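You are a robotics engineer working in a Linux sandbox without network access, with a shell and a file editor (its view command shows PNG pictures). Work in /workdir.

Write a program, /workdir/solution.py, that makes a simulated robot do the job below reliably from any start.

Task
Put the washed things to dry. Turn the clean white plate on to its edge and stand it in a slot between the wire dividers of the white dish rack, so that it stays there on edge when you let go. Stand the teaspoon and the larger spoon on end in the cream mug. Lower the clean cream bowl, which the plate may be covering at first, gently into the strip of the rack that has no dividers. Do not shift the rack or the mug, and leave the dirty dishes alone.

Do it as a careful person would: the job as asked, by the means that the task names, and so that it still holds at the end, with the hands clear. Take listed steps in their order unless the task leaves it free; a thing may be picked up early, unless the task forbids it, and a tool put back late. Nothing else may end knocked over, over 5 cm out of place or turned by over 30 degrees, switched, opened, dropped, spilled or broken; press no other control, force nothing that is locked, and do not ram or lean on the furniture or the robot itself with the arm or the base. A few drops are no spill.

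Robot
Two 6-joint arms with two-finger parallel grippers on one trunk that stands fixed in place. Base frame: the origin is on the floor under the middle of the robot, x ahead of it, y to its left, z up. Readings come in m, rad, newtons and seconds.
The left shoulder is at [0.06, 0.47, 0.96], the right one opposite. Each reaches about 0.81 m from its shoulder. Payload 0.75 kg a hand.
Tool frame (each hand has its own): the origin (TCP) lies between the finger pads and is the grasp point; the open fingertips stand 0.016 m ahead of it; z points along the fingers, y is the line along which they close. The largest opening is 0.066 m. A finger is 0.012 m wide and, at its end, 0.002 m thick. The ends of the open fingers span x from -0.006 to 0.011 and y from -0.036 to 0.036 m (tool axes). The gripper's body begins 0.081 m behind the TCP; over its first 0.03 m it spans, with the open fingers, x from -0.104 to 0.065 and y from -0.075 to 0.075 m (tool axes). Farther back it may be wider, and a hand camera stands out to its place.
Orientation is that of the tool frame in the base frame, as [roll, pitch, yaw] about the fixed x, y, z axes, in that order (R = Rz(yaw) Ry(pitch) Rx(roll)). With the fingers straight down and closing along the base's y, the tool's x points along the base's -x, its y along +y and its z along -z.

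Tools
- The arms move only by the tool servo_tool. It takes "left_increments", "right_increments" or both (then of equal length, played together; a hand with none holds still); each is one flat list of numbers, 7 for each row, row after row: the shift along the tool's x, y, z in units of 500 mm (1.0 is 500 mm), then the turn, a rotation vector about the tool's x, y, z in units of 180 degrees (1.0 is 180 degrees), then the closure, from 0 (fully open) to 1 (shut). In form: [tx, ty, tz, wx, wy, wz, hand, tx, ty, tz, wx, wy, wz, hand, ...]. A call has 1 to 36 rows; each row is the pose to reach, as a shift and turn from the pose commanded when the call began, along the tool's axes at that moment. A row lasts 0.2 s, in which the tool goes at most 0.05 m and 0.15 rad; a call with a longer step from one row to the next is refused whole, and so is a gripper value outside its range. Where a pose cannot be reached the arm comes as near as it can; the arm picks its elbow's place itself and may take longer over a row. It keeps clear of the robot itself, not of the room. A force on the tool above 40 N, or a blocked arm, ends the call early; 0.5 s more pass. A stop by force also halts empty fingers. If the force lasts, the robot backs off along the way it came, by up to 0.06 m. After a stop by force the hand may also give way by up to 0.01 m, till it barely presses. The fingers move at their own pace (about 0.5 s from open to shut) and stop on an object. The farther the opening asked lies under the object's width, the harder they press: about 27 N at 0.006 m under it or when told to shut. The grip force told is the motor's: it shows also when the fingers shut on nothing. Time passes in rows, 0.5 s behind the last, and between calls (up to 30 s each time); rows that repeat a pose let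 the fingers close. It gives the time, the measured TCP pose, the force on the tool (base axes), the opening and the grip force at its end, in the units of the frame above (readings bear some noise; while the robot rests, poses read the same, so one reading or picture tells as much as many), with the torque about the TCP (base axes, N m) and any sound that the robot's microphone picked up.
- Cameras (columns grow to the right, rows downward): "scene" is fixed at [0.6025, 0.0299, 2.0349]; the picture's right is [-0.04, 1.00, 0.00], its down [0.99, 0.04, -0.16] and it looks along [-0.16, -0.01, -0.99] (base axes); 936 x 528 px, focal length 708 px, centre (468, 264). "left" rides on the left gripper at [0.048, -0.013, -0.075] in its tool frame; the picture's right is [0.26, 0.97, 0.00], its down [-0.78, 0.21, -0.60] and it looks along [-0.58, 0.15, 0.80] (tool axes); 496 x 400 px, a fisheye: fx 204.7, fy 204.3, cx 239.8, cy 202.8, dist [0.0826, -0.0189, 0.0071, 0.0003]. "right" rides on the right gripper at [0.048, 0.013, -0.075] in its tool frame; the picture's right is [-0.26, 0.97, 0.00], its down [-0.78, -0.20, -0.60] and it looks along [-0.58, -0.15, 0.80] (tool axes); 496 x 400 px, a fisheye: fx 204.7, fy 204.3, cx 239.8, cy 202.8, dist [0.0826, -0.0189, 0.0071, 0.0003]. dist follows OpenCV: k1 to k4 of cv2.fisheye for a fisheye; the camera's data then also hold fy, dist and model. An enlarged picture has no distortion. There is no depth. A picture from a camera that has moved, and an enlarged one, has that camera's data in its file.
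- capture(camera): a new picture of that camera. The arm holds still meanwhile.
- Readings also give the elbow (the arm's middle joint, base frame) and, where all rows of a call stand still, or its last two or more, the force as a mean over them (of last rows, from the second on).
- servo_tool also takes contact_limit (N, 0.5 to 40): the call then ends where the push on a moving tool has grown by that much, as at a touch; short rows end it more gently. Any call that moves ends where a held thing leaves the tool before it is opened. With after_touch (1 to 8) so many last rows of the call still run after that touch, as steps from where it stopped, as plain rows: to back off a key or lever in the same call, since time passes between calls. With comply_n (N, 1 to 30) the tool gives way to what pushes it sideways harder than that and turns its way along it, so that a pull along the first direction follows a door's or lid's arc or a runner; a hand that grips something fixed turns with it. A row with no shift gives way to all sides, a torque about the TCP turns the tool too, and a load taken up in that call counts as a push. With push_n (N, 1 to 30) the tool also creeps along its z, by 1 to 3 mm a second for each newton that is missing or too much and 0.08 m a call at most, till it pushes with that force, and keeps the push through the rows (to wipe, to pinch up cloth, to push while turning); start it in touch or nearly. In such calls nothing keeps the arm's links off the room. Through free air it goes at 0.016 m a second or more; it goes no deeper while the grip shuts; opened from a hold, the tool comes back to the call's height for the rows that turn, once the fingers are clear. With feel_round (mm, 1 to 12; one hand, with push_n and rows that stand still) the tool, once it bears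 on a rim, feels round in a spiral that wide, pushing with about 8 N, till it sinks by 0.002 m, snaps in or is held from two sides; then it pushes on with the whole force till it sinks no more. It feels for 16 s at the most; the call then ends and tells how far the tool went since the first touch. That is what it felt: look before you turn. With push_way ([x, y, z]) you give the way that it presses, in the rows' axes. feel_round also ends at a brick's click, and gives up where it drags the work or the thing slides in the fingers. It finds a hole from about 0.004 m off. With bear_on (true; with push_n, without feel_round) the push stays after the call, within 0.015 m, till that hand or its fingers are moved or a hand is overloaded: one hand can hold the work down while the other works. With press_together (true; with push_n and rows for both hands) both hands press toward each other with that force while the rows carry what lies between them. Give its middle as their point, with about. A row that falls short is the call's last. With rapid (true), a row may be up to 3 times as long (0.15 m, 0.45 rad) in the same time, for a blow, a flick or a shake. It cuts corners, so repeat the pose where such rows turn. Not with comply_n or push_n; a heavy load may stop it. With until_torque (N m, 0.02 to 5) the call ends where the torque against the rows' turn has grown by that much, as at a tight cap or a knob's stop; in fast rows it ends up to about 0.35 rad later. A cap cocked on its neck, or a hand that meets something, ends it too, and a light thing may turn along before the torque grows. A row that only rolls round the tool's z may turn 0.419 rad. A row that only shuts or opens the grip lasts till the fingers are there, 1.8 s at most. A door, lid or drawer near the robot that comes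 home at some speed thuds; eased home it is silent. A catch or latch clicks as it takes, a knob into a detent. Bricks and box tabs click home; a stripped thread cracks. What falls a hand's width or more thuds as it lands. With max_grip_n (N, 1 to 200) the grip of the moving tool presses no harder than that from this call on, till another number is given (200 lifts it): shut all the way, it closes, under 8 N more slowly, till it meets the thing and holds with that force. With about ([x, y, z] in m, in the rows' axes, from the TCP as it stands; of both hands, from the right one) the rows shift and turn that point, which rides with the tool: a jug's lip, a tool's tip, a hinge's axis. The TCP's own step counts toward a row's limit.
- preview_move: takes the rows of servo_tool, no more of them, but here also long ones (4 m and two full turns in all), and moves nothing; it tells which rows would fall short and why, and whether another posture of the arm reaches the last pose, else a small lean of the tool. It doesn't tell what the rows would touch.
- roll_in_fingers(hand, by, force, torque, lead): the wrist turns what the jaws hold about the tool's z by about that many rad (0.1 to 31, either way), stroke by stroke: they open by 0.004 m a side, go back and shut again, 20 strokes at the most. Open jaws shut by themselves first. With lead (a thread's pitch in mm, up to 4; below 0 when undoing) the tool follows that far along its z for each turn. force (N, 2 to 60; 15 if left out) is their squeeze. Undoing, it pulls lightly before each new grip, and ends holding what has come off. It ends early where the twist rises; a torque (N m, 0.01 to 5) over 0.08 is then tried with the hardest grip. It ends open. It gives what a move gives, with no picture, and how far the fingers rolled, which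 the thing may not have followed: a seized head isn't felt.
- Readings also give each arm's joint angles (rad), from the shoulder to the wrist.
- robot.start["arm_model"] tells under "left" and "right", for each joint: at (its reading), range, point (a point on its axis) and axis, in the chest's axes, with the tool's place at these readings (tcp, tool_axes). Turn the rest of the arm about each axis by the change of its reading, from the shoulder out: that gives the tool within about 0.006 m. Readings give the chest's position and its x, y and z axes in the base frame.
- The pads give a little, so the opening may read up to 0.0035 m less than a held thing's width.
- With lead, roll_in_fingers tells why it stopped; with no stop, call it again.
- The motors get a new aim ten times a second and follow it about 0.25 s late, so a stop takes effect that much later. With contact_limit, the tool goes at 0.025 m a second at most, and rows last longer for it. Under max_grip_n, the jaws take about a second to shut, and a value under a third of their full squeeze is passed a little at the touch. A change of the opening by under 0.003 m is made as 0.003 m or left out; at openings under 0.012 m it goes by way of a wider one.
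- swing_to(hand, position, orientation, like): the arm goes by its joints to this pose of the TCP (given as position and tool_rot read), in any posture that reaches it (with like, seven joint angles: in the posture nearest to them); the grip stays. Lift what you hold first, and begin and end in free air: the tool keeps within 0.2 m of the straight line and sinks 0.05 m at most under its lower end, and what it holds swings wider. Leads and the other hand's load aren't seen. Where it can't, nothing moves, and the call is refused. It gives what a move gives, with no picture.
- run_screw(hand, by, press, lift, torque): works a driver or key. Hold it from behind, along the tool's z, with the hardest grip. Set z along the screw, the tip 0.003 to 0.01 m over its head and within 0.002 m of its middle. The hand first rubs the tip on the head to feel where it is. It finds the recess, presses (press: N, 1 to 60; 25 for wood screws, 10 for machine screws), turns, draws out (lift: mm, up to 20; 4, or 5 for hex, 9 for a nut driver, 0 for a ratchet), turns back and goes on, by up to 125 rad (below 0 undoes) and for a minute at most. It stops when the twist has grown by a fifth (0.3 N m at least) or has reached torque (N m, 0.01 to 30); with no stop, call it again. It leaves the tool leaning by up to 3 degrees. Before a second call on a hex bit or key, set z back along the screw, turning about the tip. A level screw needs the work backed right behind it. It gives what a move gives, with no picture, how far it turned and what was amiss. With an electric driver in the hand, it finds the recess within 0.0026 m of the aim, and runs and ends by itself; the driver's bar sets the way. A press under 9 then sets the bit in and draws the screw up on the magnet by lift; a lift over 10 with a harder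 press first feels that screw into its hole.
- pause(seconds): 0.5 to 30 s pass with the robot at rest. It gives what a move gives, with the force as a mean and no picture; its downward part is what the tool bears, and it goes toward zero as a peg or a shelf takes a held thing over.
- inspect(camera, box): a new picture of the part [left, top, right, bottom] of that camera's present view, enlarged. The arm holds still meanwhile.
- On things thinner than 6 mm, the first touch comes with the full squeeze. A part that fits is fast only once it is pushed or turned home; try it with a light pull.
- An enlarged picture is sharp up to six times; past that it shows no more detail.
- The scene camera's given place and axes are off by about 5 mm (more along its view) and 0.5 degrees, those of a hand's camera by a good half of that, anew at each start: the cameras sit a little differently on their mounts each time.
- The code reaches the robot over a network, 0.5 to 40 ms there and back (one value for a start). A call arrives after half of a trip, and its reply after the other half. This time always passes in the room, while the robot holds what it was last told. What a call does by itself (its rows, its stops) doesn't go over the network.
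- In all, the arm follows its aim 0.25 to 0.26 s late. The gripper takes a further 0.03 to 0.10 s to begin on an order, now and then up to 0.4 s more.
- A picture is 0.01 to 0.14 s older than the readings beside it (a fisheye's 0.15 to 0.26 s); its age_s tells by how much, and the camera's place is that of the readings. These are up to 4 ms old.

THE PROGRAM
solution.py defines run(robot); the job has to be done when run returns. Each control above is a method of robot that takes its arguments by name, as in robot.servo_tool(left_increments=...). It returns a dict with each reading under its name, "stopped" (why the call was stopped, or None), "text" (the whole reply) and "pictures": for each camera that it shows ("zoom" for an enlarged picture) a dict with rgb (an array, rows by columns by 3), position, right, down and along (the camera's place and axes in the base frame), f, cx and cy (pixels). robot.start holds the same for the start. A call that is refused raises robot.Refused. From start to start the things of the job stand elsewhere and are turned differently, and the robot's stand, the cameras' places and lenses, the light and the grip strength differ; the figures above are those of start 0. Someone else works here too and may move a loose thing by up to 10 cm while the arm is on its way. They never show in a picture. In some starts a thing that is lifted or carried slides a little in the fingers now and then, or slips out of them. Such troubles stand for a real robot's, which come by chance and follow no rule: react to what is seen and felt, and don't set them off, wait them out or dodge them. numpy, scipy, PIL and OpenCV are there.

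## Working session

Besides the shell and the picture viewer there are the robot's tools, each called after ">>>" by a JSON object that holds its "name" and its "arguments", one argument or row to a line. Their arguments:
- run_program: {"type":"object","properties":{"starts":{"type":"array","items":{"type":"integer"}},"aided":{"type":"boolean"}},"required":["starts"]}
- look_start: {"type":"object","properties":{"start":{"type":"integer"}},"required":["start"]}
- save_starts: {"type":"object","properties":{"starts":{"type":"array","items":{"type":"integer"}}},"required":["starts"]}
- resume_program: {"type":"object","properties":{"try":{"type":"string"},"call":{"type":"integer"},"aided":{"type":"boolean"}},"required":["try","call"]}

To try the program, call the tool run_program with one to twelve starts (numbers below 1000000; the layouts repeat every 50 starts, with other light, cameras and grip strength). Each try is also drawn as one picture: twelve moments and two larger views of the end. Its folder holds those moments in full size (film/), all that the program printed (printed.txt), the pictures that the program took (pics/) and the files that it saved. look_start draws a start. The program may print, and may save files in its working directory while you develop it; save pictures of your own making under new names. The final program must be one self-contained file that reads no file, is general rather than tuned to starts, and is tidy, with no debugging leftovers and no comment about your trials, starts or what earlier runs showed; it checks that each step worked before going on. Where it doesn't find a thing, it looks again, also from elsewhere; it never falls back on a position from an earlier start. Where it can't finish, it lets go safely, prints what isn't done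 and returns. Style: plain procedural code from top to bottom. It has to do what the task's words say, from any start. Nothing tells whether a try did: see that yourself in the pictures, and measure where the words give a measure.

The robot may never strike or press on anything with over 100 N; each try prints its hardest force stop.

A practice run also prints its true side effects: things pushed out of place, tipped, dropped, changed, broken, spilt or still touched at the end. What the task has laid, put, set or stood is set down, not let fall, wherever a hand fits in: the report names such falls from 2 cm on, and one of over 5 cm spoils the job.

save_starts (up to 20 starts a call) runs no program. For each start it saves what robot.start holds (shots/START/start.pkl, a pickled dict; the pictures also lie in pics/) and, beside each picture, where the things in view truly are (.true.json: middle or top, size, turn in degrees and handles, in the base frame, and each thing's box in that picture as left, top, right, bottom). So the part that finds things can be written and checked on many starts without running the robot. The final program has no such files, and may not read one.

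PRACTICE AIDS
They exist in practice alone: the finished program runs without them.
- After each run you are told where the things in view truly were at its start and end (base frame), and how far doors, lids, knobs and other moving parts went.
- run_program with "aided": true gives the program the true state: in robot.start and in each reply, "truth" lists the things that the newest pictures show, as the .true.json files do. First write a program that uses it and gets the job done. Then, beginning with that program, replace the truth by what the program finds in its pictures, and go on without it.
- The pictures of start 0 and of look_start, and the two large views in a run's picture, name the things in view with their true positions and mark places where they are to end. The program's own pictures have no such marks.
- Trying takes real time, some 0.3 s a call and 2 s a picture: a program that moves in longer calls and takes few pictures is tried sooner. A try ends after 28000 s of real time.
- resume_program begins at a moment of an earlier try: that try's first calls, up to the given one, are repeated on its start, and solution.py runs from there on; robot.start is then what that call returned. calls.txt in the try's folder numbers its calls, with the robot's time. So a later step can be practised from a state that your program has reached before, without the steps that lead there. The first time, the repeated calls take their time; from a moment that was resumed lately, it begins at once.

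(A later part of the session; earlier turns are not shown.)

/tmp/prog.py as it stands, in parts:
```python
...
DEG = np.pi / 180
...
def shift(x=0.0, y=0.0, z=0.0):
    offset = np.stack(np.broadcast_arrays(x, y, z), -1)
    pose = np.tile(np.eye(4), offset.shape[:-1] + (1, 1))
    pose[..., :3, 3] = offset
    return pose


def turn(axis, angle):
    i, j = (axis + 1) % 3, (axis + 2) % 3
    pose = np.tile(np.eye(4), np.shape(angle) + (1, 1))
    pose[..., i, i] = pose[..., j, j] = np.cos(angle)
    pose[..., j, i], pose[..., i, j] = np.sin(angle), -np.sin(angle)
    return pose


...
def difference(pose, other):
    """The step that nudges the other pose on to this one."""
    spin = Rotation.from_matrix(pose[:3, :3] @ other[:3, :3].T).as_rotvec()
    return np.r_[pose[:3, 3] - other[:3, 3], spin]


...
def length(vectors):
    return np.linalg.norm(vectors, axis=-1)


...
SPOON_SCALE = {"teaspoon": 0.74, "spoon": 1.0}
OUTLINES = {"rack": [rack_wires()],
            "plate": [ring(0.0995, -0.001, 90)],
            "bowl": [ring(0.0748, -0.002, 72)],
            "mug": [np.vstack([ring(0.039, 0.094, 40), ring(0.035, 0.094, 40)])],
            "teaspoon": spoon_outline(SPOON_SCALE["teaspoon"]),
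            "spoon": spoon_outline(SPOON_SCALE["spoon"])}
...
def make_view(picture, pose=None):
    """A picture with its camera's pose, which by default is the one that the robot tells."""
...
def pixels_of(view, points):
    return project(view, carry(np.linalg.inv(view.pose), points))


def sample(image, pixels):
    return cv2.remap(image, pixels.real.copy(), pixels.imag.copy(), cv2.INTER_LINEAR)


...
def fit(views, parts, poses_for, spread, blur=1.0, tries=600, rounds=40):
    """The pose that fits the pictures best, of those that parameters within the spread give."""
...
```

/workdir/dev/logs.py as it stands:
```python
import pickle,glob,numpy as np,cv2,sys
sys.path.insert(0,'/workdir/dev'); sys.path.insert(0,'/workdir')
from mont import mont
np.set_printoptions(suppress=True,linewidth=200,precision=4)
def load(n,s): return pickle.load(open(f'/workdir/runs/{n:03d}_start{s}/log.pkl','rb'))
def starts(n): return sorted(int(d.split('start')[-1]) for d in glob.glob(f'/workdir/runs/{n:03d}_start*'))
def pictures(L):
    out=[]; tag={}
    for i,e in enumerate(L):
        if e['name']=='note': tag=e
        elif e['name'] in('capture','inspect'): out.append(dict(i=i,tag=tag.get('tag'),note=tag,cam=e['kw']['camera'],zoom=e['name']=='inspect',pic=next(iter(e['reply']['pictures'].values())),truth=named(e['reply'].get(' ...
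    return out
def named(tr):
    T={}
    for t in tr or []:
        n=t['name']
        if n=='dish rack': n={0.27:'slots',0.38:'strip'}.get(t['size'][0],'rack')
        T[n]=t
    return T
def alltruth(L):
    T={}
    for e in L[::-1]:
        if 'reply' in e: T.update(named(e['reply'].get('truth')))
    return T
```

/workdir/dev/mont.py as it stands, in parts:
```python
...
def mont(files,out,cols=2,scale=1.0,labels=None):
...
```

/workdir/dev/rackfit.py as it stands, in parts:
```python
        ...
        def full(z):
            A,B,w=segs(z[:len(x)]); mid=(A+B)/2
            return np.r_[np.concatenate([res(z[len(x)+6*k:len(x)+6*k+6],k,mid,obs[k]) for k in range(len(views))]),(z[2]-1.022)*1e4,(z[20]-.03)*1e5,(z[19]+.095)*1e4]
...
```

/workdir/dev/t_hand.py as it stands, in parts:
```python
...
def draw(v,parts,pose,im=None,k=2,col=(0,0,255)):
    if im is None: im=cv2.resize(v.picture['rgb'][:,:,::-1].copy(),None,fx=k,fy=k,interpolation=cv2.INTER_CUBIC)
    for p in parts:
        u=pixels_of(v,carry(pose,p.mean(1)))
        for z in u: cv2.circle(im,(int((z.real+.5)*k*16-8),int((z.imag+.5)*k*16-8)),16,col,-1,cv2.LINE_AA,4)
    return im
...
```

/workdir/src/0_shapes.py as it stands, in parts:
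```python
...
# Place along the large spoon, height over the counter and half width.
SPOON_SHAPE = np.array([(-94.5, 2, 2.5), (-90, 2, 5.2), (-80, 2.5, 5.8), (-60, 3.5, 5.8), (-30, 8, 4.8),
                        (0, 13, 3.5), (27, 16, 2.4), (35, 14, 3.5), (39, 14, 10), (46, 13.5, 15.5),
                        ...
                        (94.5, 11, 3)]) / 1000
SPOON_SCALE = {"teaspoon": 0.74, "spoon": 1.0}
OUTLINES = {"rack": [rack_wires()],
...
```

```bash
cd /workdir; cat > dev/t_spoon2.py <<'E'
import sys,time; sys.path.insert(0,'/workdir/dev')
from t_hand import *
D=pickle.load(open('/workdir/dev/set1.pkl','rb')); ims=[]
for e in D:
    if e['h']=='left' or e['tag']!='teaspoon zoom' or e['s'] not in(1,30,37): continue
    v=make_view(e['pic'],e['pose']); im=None
    for name in SPOON_SCALE:
        tr=e['T'][name]; c=shift(*tr['centre'][:2],.9)@turn(Z,tr['yaw']*DEG)
        g=fit([v],OUTLINES[name],lambda x:c@shift(*x[:3])@turn(Z,x[3]),[.012,.012,.015,.08],1,3000,60); print(e['s'],name,g[1],difference(g[0],c)*1000)
        im=draw(v,OUTLINES[name],g[0],im,k=2.5)
    f=v.fields[1,False]; a=(np.hypot(f[...,0],f[...,1])*255).astype(np.uint8)
    ims+=[im[:1050,:680]]
mont(ims,'/workdir/view/a.png',3,.9)
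E
python3 dev/t_spoon2.py
```

```text
1 teaspoon 0.48912895 [-7.4097  3.2276 -7.264   0.      0.     12.8815]
1 spoon 0.48960856 [-8.0192  2.8248  2.6637  0.      0.      8.6315]
30 teaspoon 0.50227 [-5.6682 -1.8232  1.7557  0.      0.      1.749 ]
30 spoon 0.3455245 [-8.6874 -4.1482 -5.5447  0.      0.     18.6907]
37 teaspoon 0.45928496 [-9.0262 -3.9298  6.9458  0.      0.     -2.9319]
37 spoon 0.47692436 [-5.6758 -4.7613 -1.8524  0.      0.     -8.9847]
```

View /workdir/view/a.png

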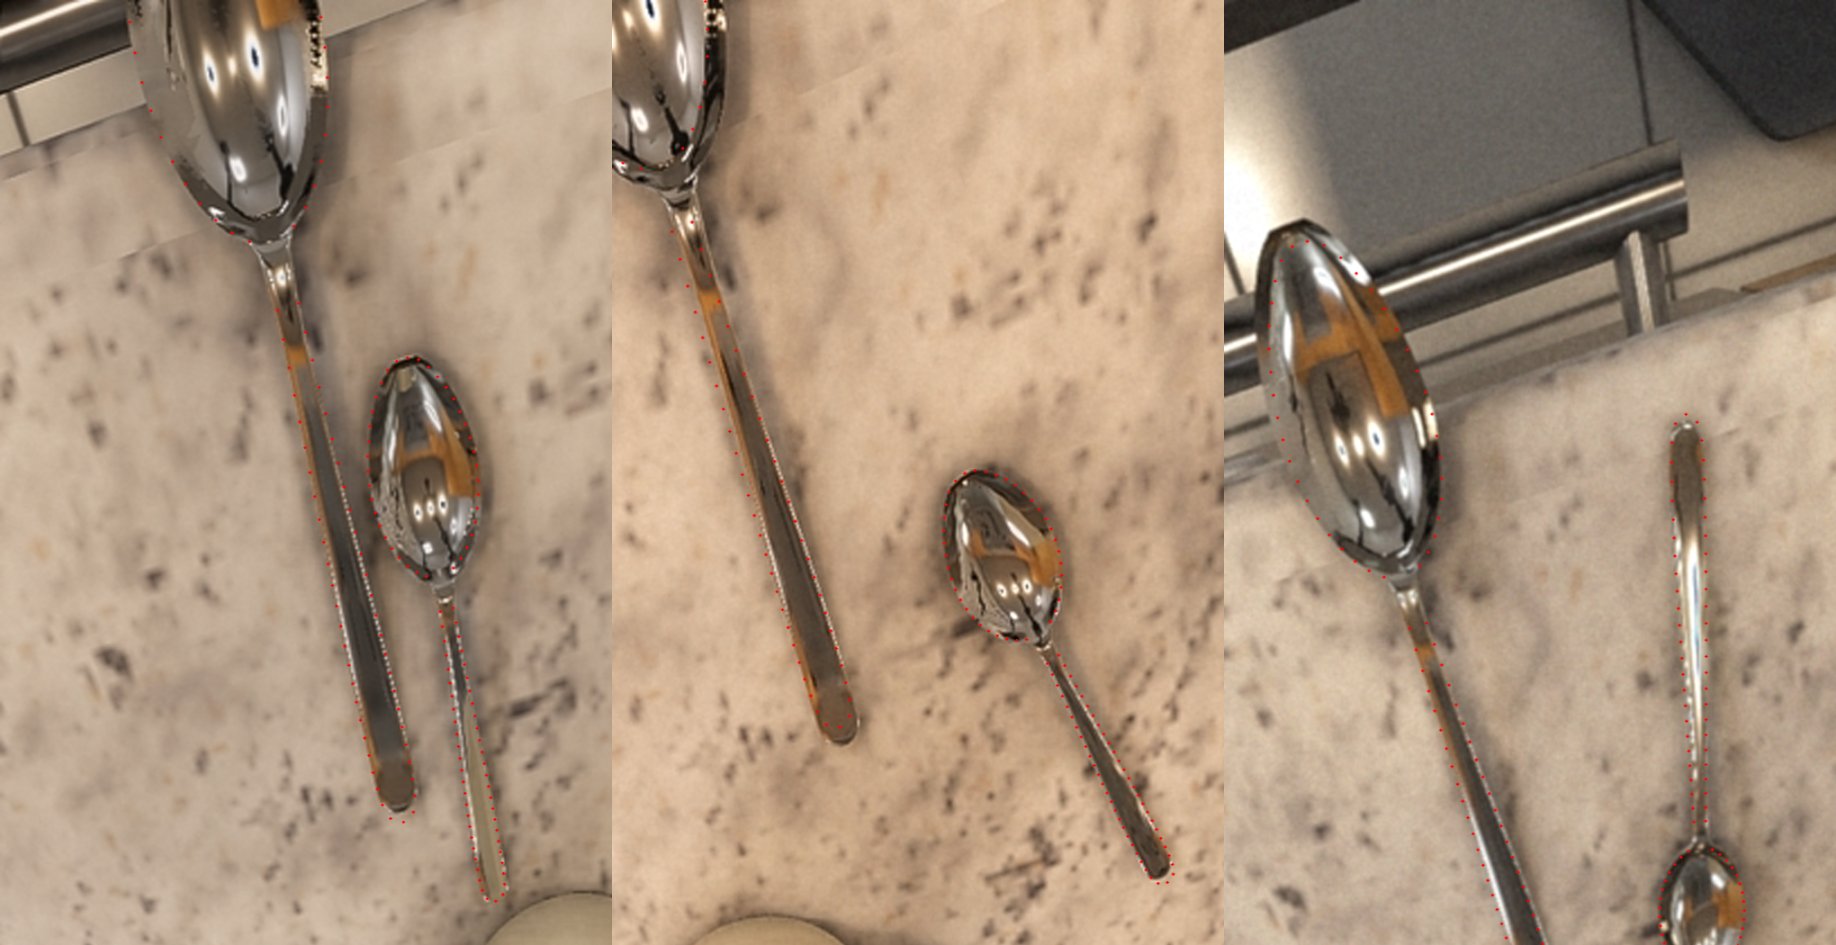

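```bash
cd /workdir; python3 - <<'E'
s=open('src/0_shapes.py').read()
a=s.index('SPOON_SHAPE = np.array'); b=s.index('SPOON_SCALE =')
s=s[:a]+'''SPOON_SHAPE = np.array([(-94.5, 2, 2.5), (-90.5, 2, 5), (-80, 2.5, 5.4), (-55, 4, 5.4), (-30, 8, 4.4),
                        (0, 13, 3.1), (27, 16, 2.3), (35, 14, 3.5), (40, 14, 11), (50, 13, 17.3),
                        (60, 12.5, 19.3), (70, 12, 18.7), (80, 11.5, 15.8), (90, 11, 9.3),
                        (94.5, 11, 3.5)]) / 1000
'''+s[b:]
open('src/0_shapes.py','w').write(s)
E
cat > dev/t_spoon3.py <<'E'
import sys,time; sys.path.insert(0,'/workdir/dev')
from t_hand import *
D=pickle.load(open('/workdir/dev/set1.pkl','rb')); ims=[]
for e in D:
    if e['h']=='left' or e['tag'] not in('right 1',): continue
    v=make_view(e['pic'],e['pose'])
    xs,ys=np.arange(.15,.75,.002),np.arange(-.7,-.05,.002); G=np.dstack([*np.meshgrid(xs,ys,indexing='ij'),np.full((len(xs),len(ys)),.908)])
    flat=sample(v.picture['rgb'],pixels_of(v,G)); med=np.log(cv2.medianBlur(flat,25)+8.)
    lum=med.mean(-1); ch=med-lum[...,None]; lit=lum>np.percentile(lum,90)-.5
    ok=(abs(lum-np.median(lum[lit]))<.3)&(length(ch-np.median(ch[lit],0))<.07)
    dark=np.clip((lum-np.log(flat+8.).mean(-1))/.6,0,1)
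    ims+=[flat[:,:,::-1].copy(),np.dstack([dark*255,dark*255,np.maximum(dark*255,~ok*110)]).astype(np.uint8)]
mont(ims,'/workdir/view/a.png',6,.9)
E
python3 dev/t_spoon3.py
```

```text
(no output)
```

View /workdir/view/a.png

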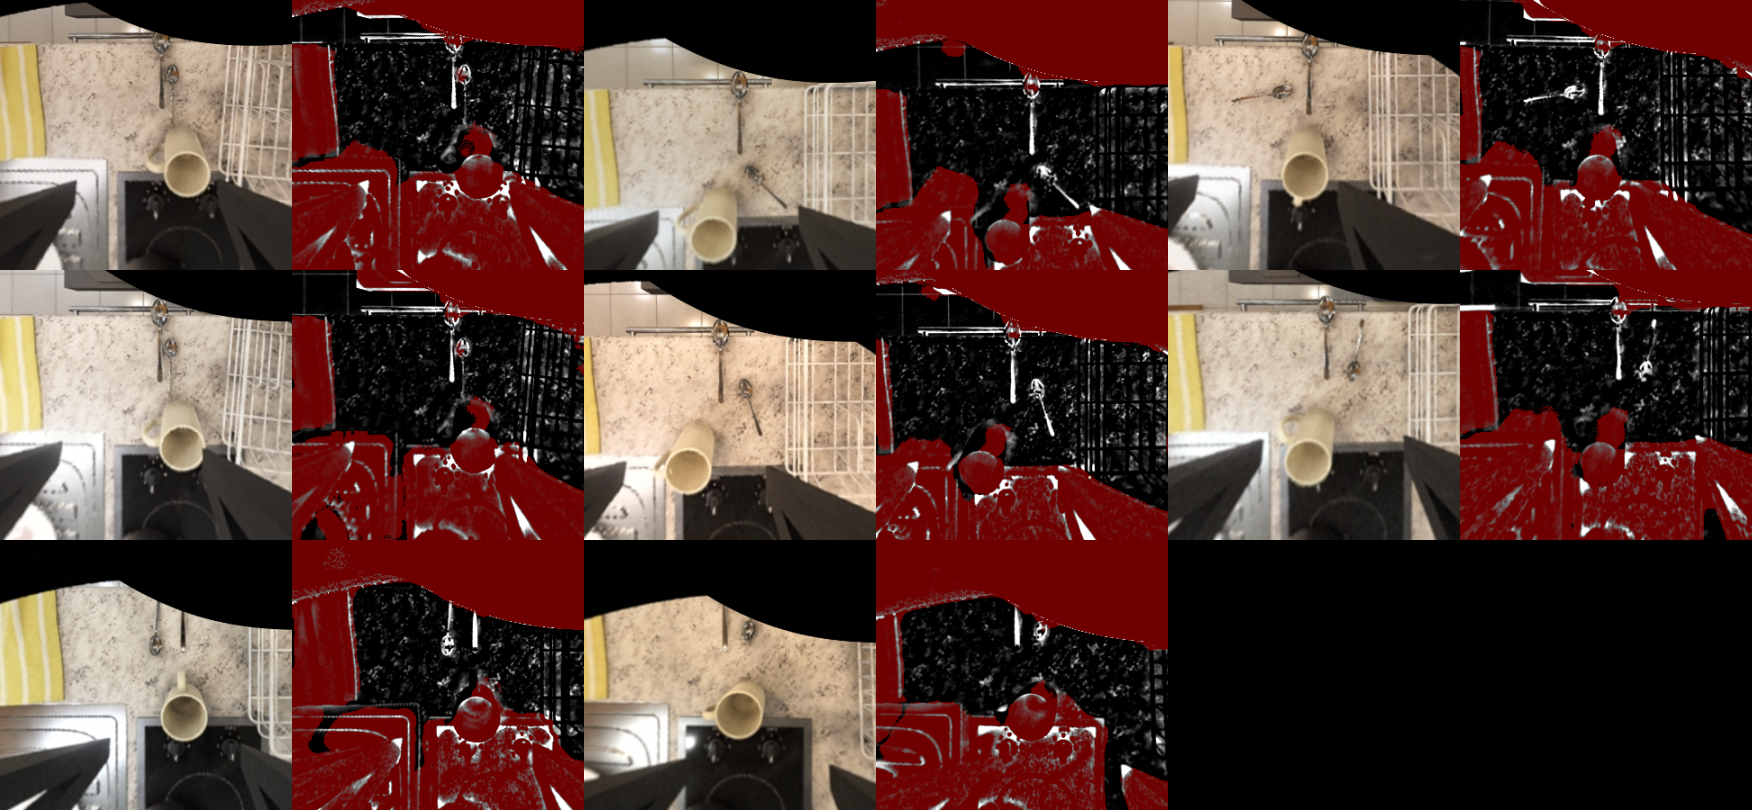

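```bash
cd /workdir; cat > dev/t_spoon3.py <<'E'
import sys,time; sys.path.insert(0,'/workdir/dev')
from t_hand import *
D=pickle.load(open('/workdir/dev/set1.pkl','rb')); ims=[]
def blobs(v,area):
    xs,ys=np.arange(*area[:2],.002),np.arange(*area[2:],.002); G=np.dstack([*np.meshgrid(xs,ys,indexing='ij'),np.full((len(xs),len(ys)),.91)])
    flat=sample(v.picture['rgb'].max(-1),pixels_of(v,G)); around=cv2.medianBlur(flat,41).astype(np.float32)
    dark=np.clip(abs(1-flat/(around+1)),0,.4)
    spot=cv2.GaussianBlur(dark,(0,0),4)-cv2.GaussianBlur(dark,(0,0),12); spot*=around>.6*np.percentile(around,90)
    pk=np.argwhere((spot==cv2.dilate(spot,np.ones((11,11))))&(spot>.04)); pk=pk[np.argsort(-spot[tuple(pk.T)])[:12]]
    return [(xs[i],ys[j],spot[i,j]) for i,j in pk]
for e in D:
    if e['h']=='left' or e['tag'] not in('right 1','teaspoon zoom','right 1 zoom'): continue
    v=make_view(e['pic'],e['pose']); B=blobs(v,(.15,.75,-.7,-.05)); print(e['s'],e['tag'],len(B),end=': ')
    for name in SPOON_SCALE:
        tr=e['T'][name]; c0=shift(*tr['centre'][:2],.9)@turn(Z,tr['yaw']*DEG); k=SPOON_SCALE[name]
        R=[fit([v],OUTLINES[name],lambda x:shift(b[0]+x[0],b[1]+x[1],.9)@turn(Z,x[2])@shift(-.063*k),[.015,.015,3.2],1,4000,25)+(b[2],i) for i,b in enumerate(B)]
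        ok=lambda c:length(difference(c,c0)[:2])<.02 and abs(difference(c,c0)[5])<.2
        for r in sorted(R,key=lambda r:-r[1])[:3]: print('%s%.2f/%.2f#%d'%('*' if ok(r[0]) else ' ',r[1],r[2],r[3]),end=' ')
        print(' | ',end='')
    print()
E
time python3 dev/t_spoon3.py
```

```text
1 right 1 12:  0.39/0.14#6  0.38/0.18#0  0.37/0.10#11  |  0.38/0.18#0  0.37/0.10#11  0.34/0.15#2  | 
1 teaspoon zoom 12:  0.45/0.05#10  0.42/0.05#11  0.39/0.06#9  |  0.42/0.05#10  0.36/0.06#9  0.34/0.05#11  | 
9 right 1 12:  0.45/0.13#4 *0.42/0.20#0  0.39/0.11#9  |  0.40/0.12#8  0.38/0.11#9  0.37/0.15#3  | 
9 teaspoon zoom 12:  0.40/0.08#6 *0.39/0.18#0  0.39/0.07#9  |  0.44/0.08#7  0.40/0.07#9  0.40/0.08#6  | 
16 right 1 12: *0.44/0.20#0  0.41/0.13#9  0.39/0.14#6  |  0.40/0.14#6  0.35/0.20#0  0.34/0.18#1  | 
16 teaspoon zoom 12: *0.51/0.18#0  0.42/0.04#11  0.42/0.05#8  |  0.41/0.07#6  0.40/0.04#11  0.40/0.08#4  | 
25 right 1 12:  0.44/0.13#8  0.42/0.18#3  0.41/0.12#10  |  0.46/0.12#10  0.39/0.18#3  0.35/0.13#8  | 
25 teaspoon zoom 10:  0.42/0.07#4 *0.41/0.13#0  0.39/0.05#8  |  0.42/0.05#8 *0.34/0.07#4  0.30/0.10#1  | 
30 right 1 12: *0.51/0.17#1  0.41/0.12#6  0.34/0.15#3  |  0.37/0.17#1 *0.33/0.12#6  0.32/0.13#4  | 
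30 teaspoon zoom 12:  0.50/0.13#2 *0.48/0.16#0  0.42/0.06#9  |  0.37/0.13#2  0.36/0.06#9  0.34/0.08#7  | 
37 right 1 12: *0.40/0.18#0  0.39/0.13#7  0.34/0.18#1  |  0.37/0.18#1 *0.35/0.13#7  0.32/0.15#4  | 
37 teaspoon zoom 12:  0.46/0.04#11 *0.44/0.16#0  0.40/0.10#3  |  0.42/0.04#11 *0.31/0.10#3  0.29/0.05#9  | 
4 right 1 12:  0.56/0.16#3 *0.51/0.17#2  0.43/0.11#6  |  0.44/0.16#3  0.42/0.17#2  0.41/0.17#0  | 
4 right 1 zoom 12:  0.56/0.15#3 *0.48/0.16#2  0.42/0.12#5  |  0.43/0.15#3  0.43/0.16#2  0.42/0.16#0  | 
11 right 1 12:  0.43/0.11#8  0.41/0.12#7  0.39/0.13#5  |  0.39/0.17#0  0.38/0.13#3  0.37/0.13#5  | 
11 right 1 zoom 12:  0.49/0.13#5  0.43/0.12#9  0.43/0.11#10  |  0.44/0.13#5  0.39/0.15#1  0.39/0.15#2  | 
real	0m12.503s
user	0m12.280s
sys	0m0.153s
```

```bash
cd /workdir; ls src dev; wc -l src/*
```

```text
dev:
__pycache__
build.py
cal.py
exp.py
gather.py
geo.py
hook.py
kin.py
lg.py
logs.py
map0.pkl
mkset.py
mont.py
poses6.pkl
rackfit.py
reg.py
set1.pkl
showlog.py
t_find.py
t_hand.py
t_mount.py
t_rack.py
t_spoon.py
t_spoon2.py
t_spoon3.py
tips.py
truth.py

src:
0_shapes.py
1_base.py
2_plan.py
3_see.py
4_find.py
   61 src/0_shapes.py
  167 src/1_base.py
  135 src/2_plan.py
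  113 src/3_see.py
   16 src/4_find.py
  492 total
```

```bash
cd /workdir; cat src/1_base.py src/0_shapes.py
```

```text
"""Puts the washed things to dry: plate on edge in the rack, spoons in the mug, bowl in the rack.

Things are found by fitting outlines to pictures. The rack's wires tell where a camera truly is,
which corrects the arm's readings. Grips, resting places and routes are searched for against a
model of the hand and of the things. Poses are 4 x 4 matrices, lengths metres, angles radians.
"""
from types import SimpleNamespace

import cv2
import numpy as np
from scipy.spatial.transform import Rotation

X, Y, Z = 0, 1, 2
DEG = np.pi / 180
COUNTER = 0.9
RANDOM = np.random.default_rng(0)


class Trouble(Exception):
    """A step did not work."""


# ---------------------------------------------------------------------------------- geometry

def shift(x=0.0, y=0.0, z=0.0):
    offset = np.stack(np.broadcast_arrays(x, y, z), -1)
    pose = np.tile(np.eye(4), offset.shape[:-1] + (1, 1))
    pose[..., :3, 3] = offset
    return pose


def turn(axis, angle):
    i, j = (axis + 1) % 3, (axis + 2) % 3
    pose = np.tile(np.eye(4), np.shape(angle) + (1, 1))
    pose[..., i, i] = pose[..., j, j] = np.cos(angle)
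    pose[..., j, i], pose[..., i, j] = np.sin(angle), -np.sin(angle)
    return pose


def nudge(pose, step):
    """The pose shifted by step[:3] and turned about its own origin by step[3:], in base axes."""
    spin = Rotation.from_rotvec(step[..., 3:]).as_matrix() @ pose[..., :3, :3]
    moved = shift(*(pose[..., :3, 3] + step[..., :3]).T)
    moved[..., :3, :3] = spin
    return moved


def difference(pose, other):
    """The step that nudges the other pose on to this one."""
    spin = Rotation.from_matrix(pose[:3, :3] @ other[:3, :3].T).as_rotvec()
    return np.r_[pose[:3, 3] - other[:3, 3], spin]


def carry(pose, points):
    return points @ pose[..., :3, :3].swapaxes(-1, -2) + pose[..., None, :3, 3]


def length(vectors):
    return np.linalg.norm(vectors, axis=-1)


def excess(value):
    return np.maximum(value, 0)


def search(cost, low, high, tries=600, rounds=40, size=40):
    """Differential evolution: the cheapest parameters between low and high, and their cost."""
    pool = RANDOM.uniform(low, high, (tries, len(low)))
    pool[0] = (np.array(low) + high) / 2
    value = np.concatenate([cost(part.T) for part in np.array_split(pool, 1 + tries // 300)])
    keep = np.argsort(value)[:size]
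    pool, value = pool[keep], value[keep]
    for _ in range(rounds):
        leaders = pool[RANDOM.choice(np.argsort(value)[:size // 5], size)]
        one, two = pool[RANDOM.integers(size, size=(2, size))]
        trial = pool + RANDOM.uniform(0.3, 0.9, (size, 1)) * (leaders - pool + one - two)
        trial = np.clip(trial, low, high)
        tried = cost(trial.T)
        better = tried < value
        pool[better], value[better] = trial[better], tried[better]
    return pool[value.argmin()], value.min()


# ---------------------------------------------------------------------------------- the arms

UPPER_ARM, ELBOW_OFFSET = np.hypot(0.06, 0.3), np.arctan2(0.06, 0.3)
FOREARM, HAND, WIDEST = 0.3, 0.1997, 0.066
LOWEST = np.array([-2.9, -1.6, 0.55, -2.9, -1.7, -2.9])
HIGHEST = np.array([2.9, 1.15, 3.0, 2.9, 2.08, 2.9])

# Balls (x, y, z, radius) that fill a finger, from its inner face, and the rest of the hand.
FINGER = np.array([(0, .0015, .0135, .0025), (.007, .0015, .0135, .0025), (.004, .004, .001, .007),
                   (.0045, .007, -.012, .01), (.004, .011, -.028, .014), (.004, .013, -.045, .018),
                   (.003, .014, -.065, .022)])
PALM = np.array([(x, y, -.093, .022) for x in (-.017, .014) for y in (-.056, -.028, 0, .028, .056)]
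                + [(x, y, -.083, .01) for x in (-.026, 0, .023) for y in (-.068, .068)]
                + [(-.087, 0, -.117, .036), (-.05, 0, -.12, .03), (.052, -.013, -.08, .018),
                   (.052, .013, -.08, .018), (.045, 0, -.11, .025)]
                + [(0, 0, z, .04) for z in (-.13, -.165, -.2, -.235)])


def forward(arm, joints):
    """The forearm's frame at the elbow and the tool's pose for joint angles (..., 6)."""
    base, lift, bend, twist, pitch, roll = np.moveaxis(joints, -1, 0)
    elbow = shift(*arm.shoulder) @ turn(Z, base) @ turn(Y, lift) @ shift(0.06, 0, 0.3) @ turn(Y, bend)
    wrist = elbow @ shift(z=FOREARM) @ turn(Z, twist) @ turn(Y, pitch) @ turn(Z, roll)
    return elbow, wrist @ shift(z=HAND)


def solve(arm, tool, branch):
    """Joint angles with the wrist bent to the sign of branch; out of reach the elbow overshoots."""
    x, y, z = np.moveaxis(tool[..., :3, 3] - HAND * tool[..., :3, 2] - arm.shoulder, -1, 0)
    span = (x * x + y * y + z * z - UPPER_ARM ** 2 - FOREARM ** 2) / (2 * UPPER_ARM * FOREARM)
    fold = np.arccos(np.clip(span, -1, 1))
    base, bend = np.arctan2(y, x), fold + ELBOW_OFFSET
    lift = np.arctan2(np.hypot(x, y), z) - ELBOW_OFFSET
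    lift = lift - np.arctan2(FOREARM * np.sin(fold), UPPER_ARM + FOREARM * np.cos(fold))
    rest = turn(Y, -lift - bend) @ turn(Z, -base) @ tool
    sign = np.where(branch < 0, -1.0, 1.0)
    twist = np.arctan2(sign * rest[..., 1, 2], sign * rest[..., 0, 2])
    roll = np.arctan2(sign * rest[..., 2, 1], -sign * rest[..., 2, 0])
    pitch = sign * np.arccos(np.clip(rest[..., 2, 2], -1, 1))
    return np.stack([base, lift, bend - excess(span - 1), twist, pitch, roll], -1)


def hand_balls(opening):
    finger = FINGER + [0, opening / 2, 0, 0]
    return np.vstack([finger, finger * [1, -1, 1, 1], PALM])


def take_reading(arm, reply):
    arm.read = shift(*reply[arm.side + "_position"])
    arm.read[:3, :3] = Rotation.from_euler("xyz", reply[arm.side + "_tool_rot"]).as_matrix()
    arm.branch = reply[arm.side + "_joint angles"][5]
    arm.width = reply[arm.side + "_gripper_width"]


def true_pose(arm):
    return nudge(arm.read, arm.error)


def follow(arm, poses):
    """Commands these tool poses one after the other."""
    for first in range(0, len(poses), 18):
        part = poses[first:first + 18]
        rows = np.linalg.inv(arm.aim) @ part
        rows = np.c_[rows[:, :3, 3] / 0.5, Rotation.from_matrix(rows[:, :3, :3]).as_rotvec() / np.pi,
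                     np.full(len(part), 1 - arm.opening / WIDEST)]
        reply = arm.robot.servo_tool(**{arm.side + "_increments": rows.ravel().tolist()})
        take_reading(arm, reply)
        arm.aim = part[-1]
        if reply["stopped"]:
            arm.aim = arm.read
            raise Trouble(f"the {arm.side} arm {reply['stopped']}")


def slide(arm, goal, stride=0.02):
    """Moves straight to a true pose, allowing for how far the soft arm trails its command."""
    lag = np.clip(difference(arm.aim, arm.read), *np.outer([-1, 1], [0.03] * 3 + [0.1] * 3))
    step = difference(nudge(nudge(goal, -arm.error), lag), arm.aim)
    count = int(max(length(step[:3]) / stride, length(step[3:]) / 0.08)) + 1
    follow(arm, nudge(arm.aim, np.outer(np.r_[1:count + 1, count] / count, step)))


def set_grip(arm, opening):
    arm.opening = opening
    follow(arm, np.array([arm.aim] * 3))


# ---------------------------------------------------------------------------------- the things
# Frames: the rack's and the mug's lie on the counter under their middles, x toward the dividers or
# the handle. The plate's and the bowl's lie in the middle of the rim, z out of the hollow. A
# spoon's lies on the counter under its middle, x toward its bowl.

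def strokes(corners, spacing):
    """A line through corners, cut into short strokes (count, 2, 3)."""
    corners = np.array(corners, float)
    run = np.r_[0, length(np.diff(corners, axis=0)).cumsum()]
    cuts = np.linspace(0, run[-1], int(run[-1] / spacing) + 2)
    points = np.stack([np.interp(cuts, run, column) for column in corners.T], -1)
    return np.stack([points[:-1], points[1:]], 1)


def ring(radius, z, count):
    angle = np.linspace(0, 2 * np.pi, count + 1)
    points = np.c_[radius * np.cos(angle), radius * np.sin(angle), np.full(count + 1, z)]
    return np.stack([points[:-1], points[1:]], 1)


def rack_wires():
    wires = []
    for a, b, z in ((.157, .207, .122), (.1553, .2052, .073), (.1518, .2017, .022)):
        for side in (-1, 1):
            wires += [strokes([(side * a, -.18, z), (side * a, .18, z)], .03),
                      strokes([(-.13, side * b, z), (.13, side * b, z)], .02)]
    wires += [strokes([(a, -.19, .0184), (a, .19, .0184)], .05) for a in (-.088, -.003, .099)]
    for b in np.r_[-.175, -.145, DIVIDERS]:
        wires.append(strokes([(-.135, b, .0214), (.135, b, .0214)], .05))
        wires += [strokes([(side * .1506, b, .035), (side * .1566, b, .115)], .05) for side in (-1, 1)]
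    for b in DIVIDERS:
        wires.append(strokes([(.015, b, .0905), (.081, b, .0905)], .025))
        wires += [strokes([(a, b, .03), (a, b, .07)], .05) for a in (-.003, .099)]
    return np.vstack(wires)


def spoon_outline(scale):
    """The edges of a spoon's handle and of its bowl."""
    along, height, half_width = SPOON_SHAPE.T * scale
    sides = [np.c_[along, side * half_width, height] for side in (1, -1)]
    neck = half_width[1:].argmin() + 1
    handle = np.vstack([sides[0][neck::-1], sides[1][:neck + 1]])
    bowl = np.vstack([sides[0][neck + 1:], sides[1][:neck:-1]])
    return [strokes(handle, 0.005 * scale), strokes(bowl, 0.004 * scale)]


DIVIDERS = -0.095 + 0.03 * np.arange(10)
# Place along the large spoon, height over the counter and half width.
SPOON_SHAPE = np.array([(-94.5, 2, 2.5), (-90.5, 2, 5), (-80, 2.5, 5.4), (-55, 4, 5.4), (-30, 8, 4.4),
                        (0, 13, 3.1), (27, 16, 2.3), (35, 14, 3.5), (40, 14, 11), (50, 13, 17.3),
                        (60, 12.5, 19.3), (70, 12, 18.7), (80, 11.5, 15.8), (90, 11, 9.3),
                        (94.5, 11, 3.5)]) / 1000
SPOON_SCALE = {"teaspoon": 0.74, "spoon": 1.0}
OUTLINES = {"rack": [rack_wires()],
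            "plate": [ring(0.0995, -0.001, 90)],
            "bowl": [ring(0.0748, -0.002, 72)],
            "mug": [np.vstack([ring(0.039, 0.094, 40), ring(0.035, 0.094, 40)])],
            "teaspoon": spoon_outline(SPOON_SCALE["teaspoon"]),
            "spoon": spoon_outline(SPOON_SCALE["spoon"])}
```

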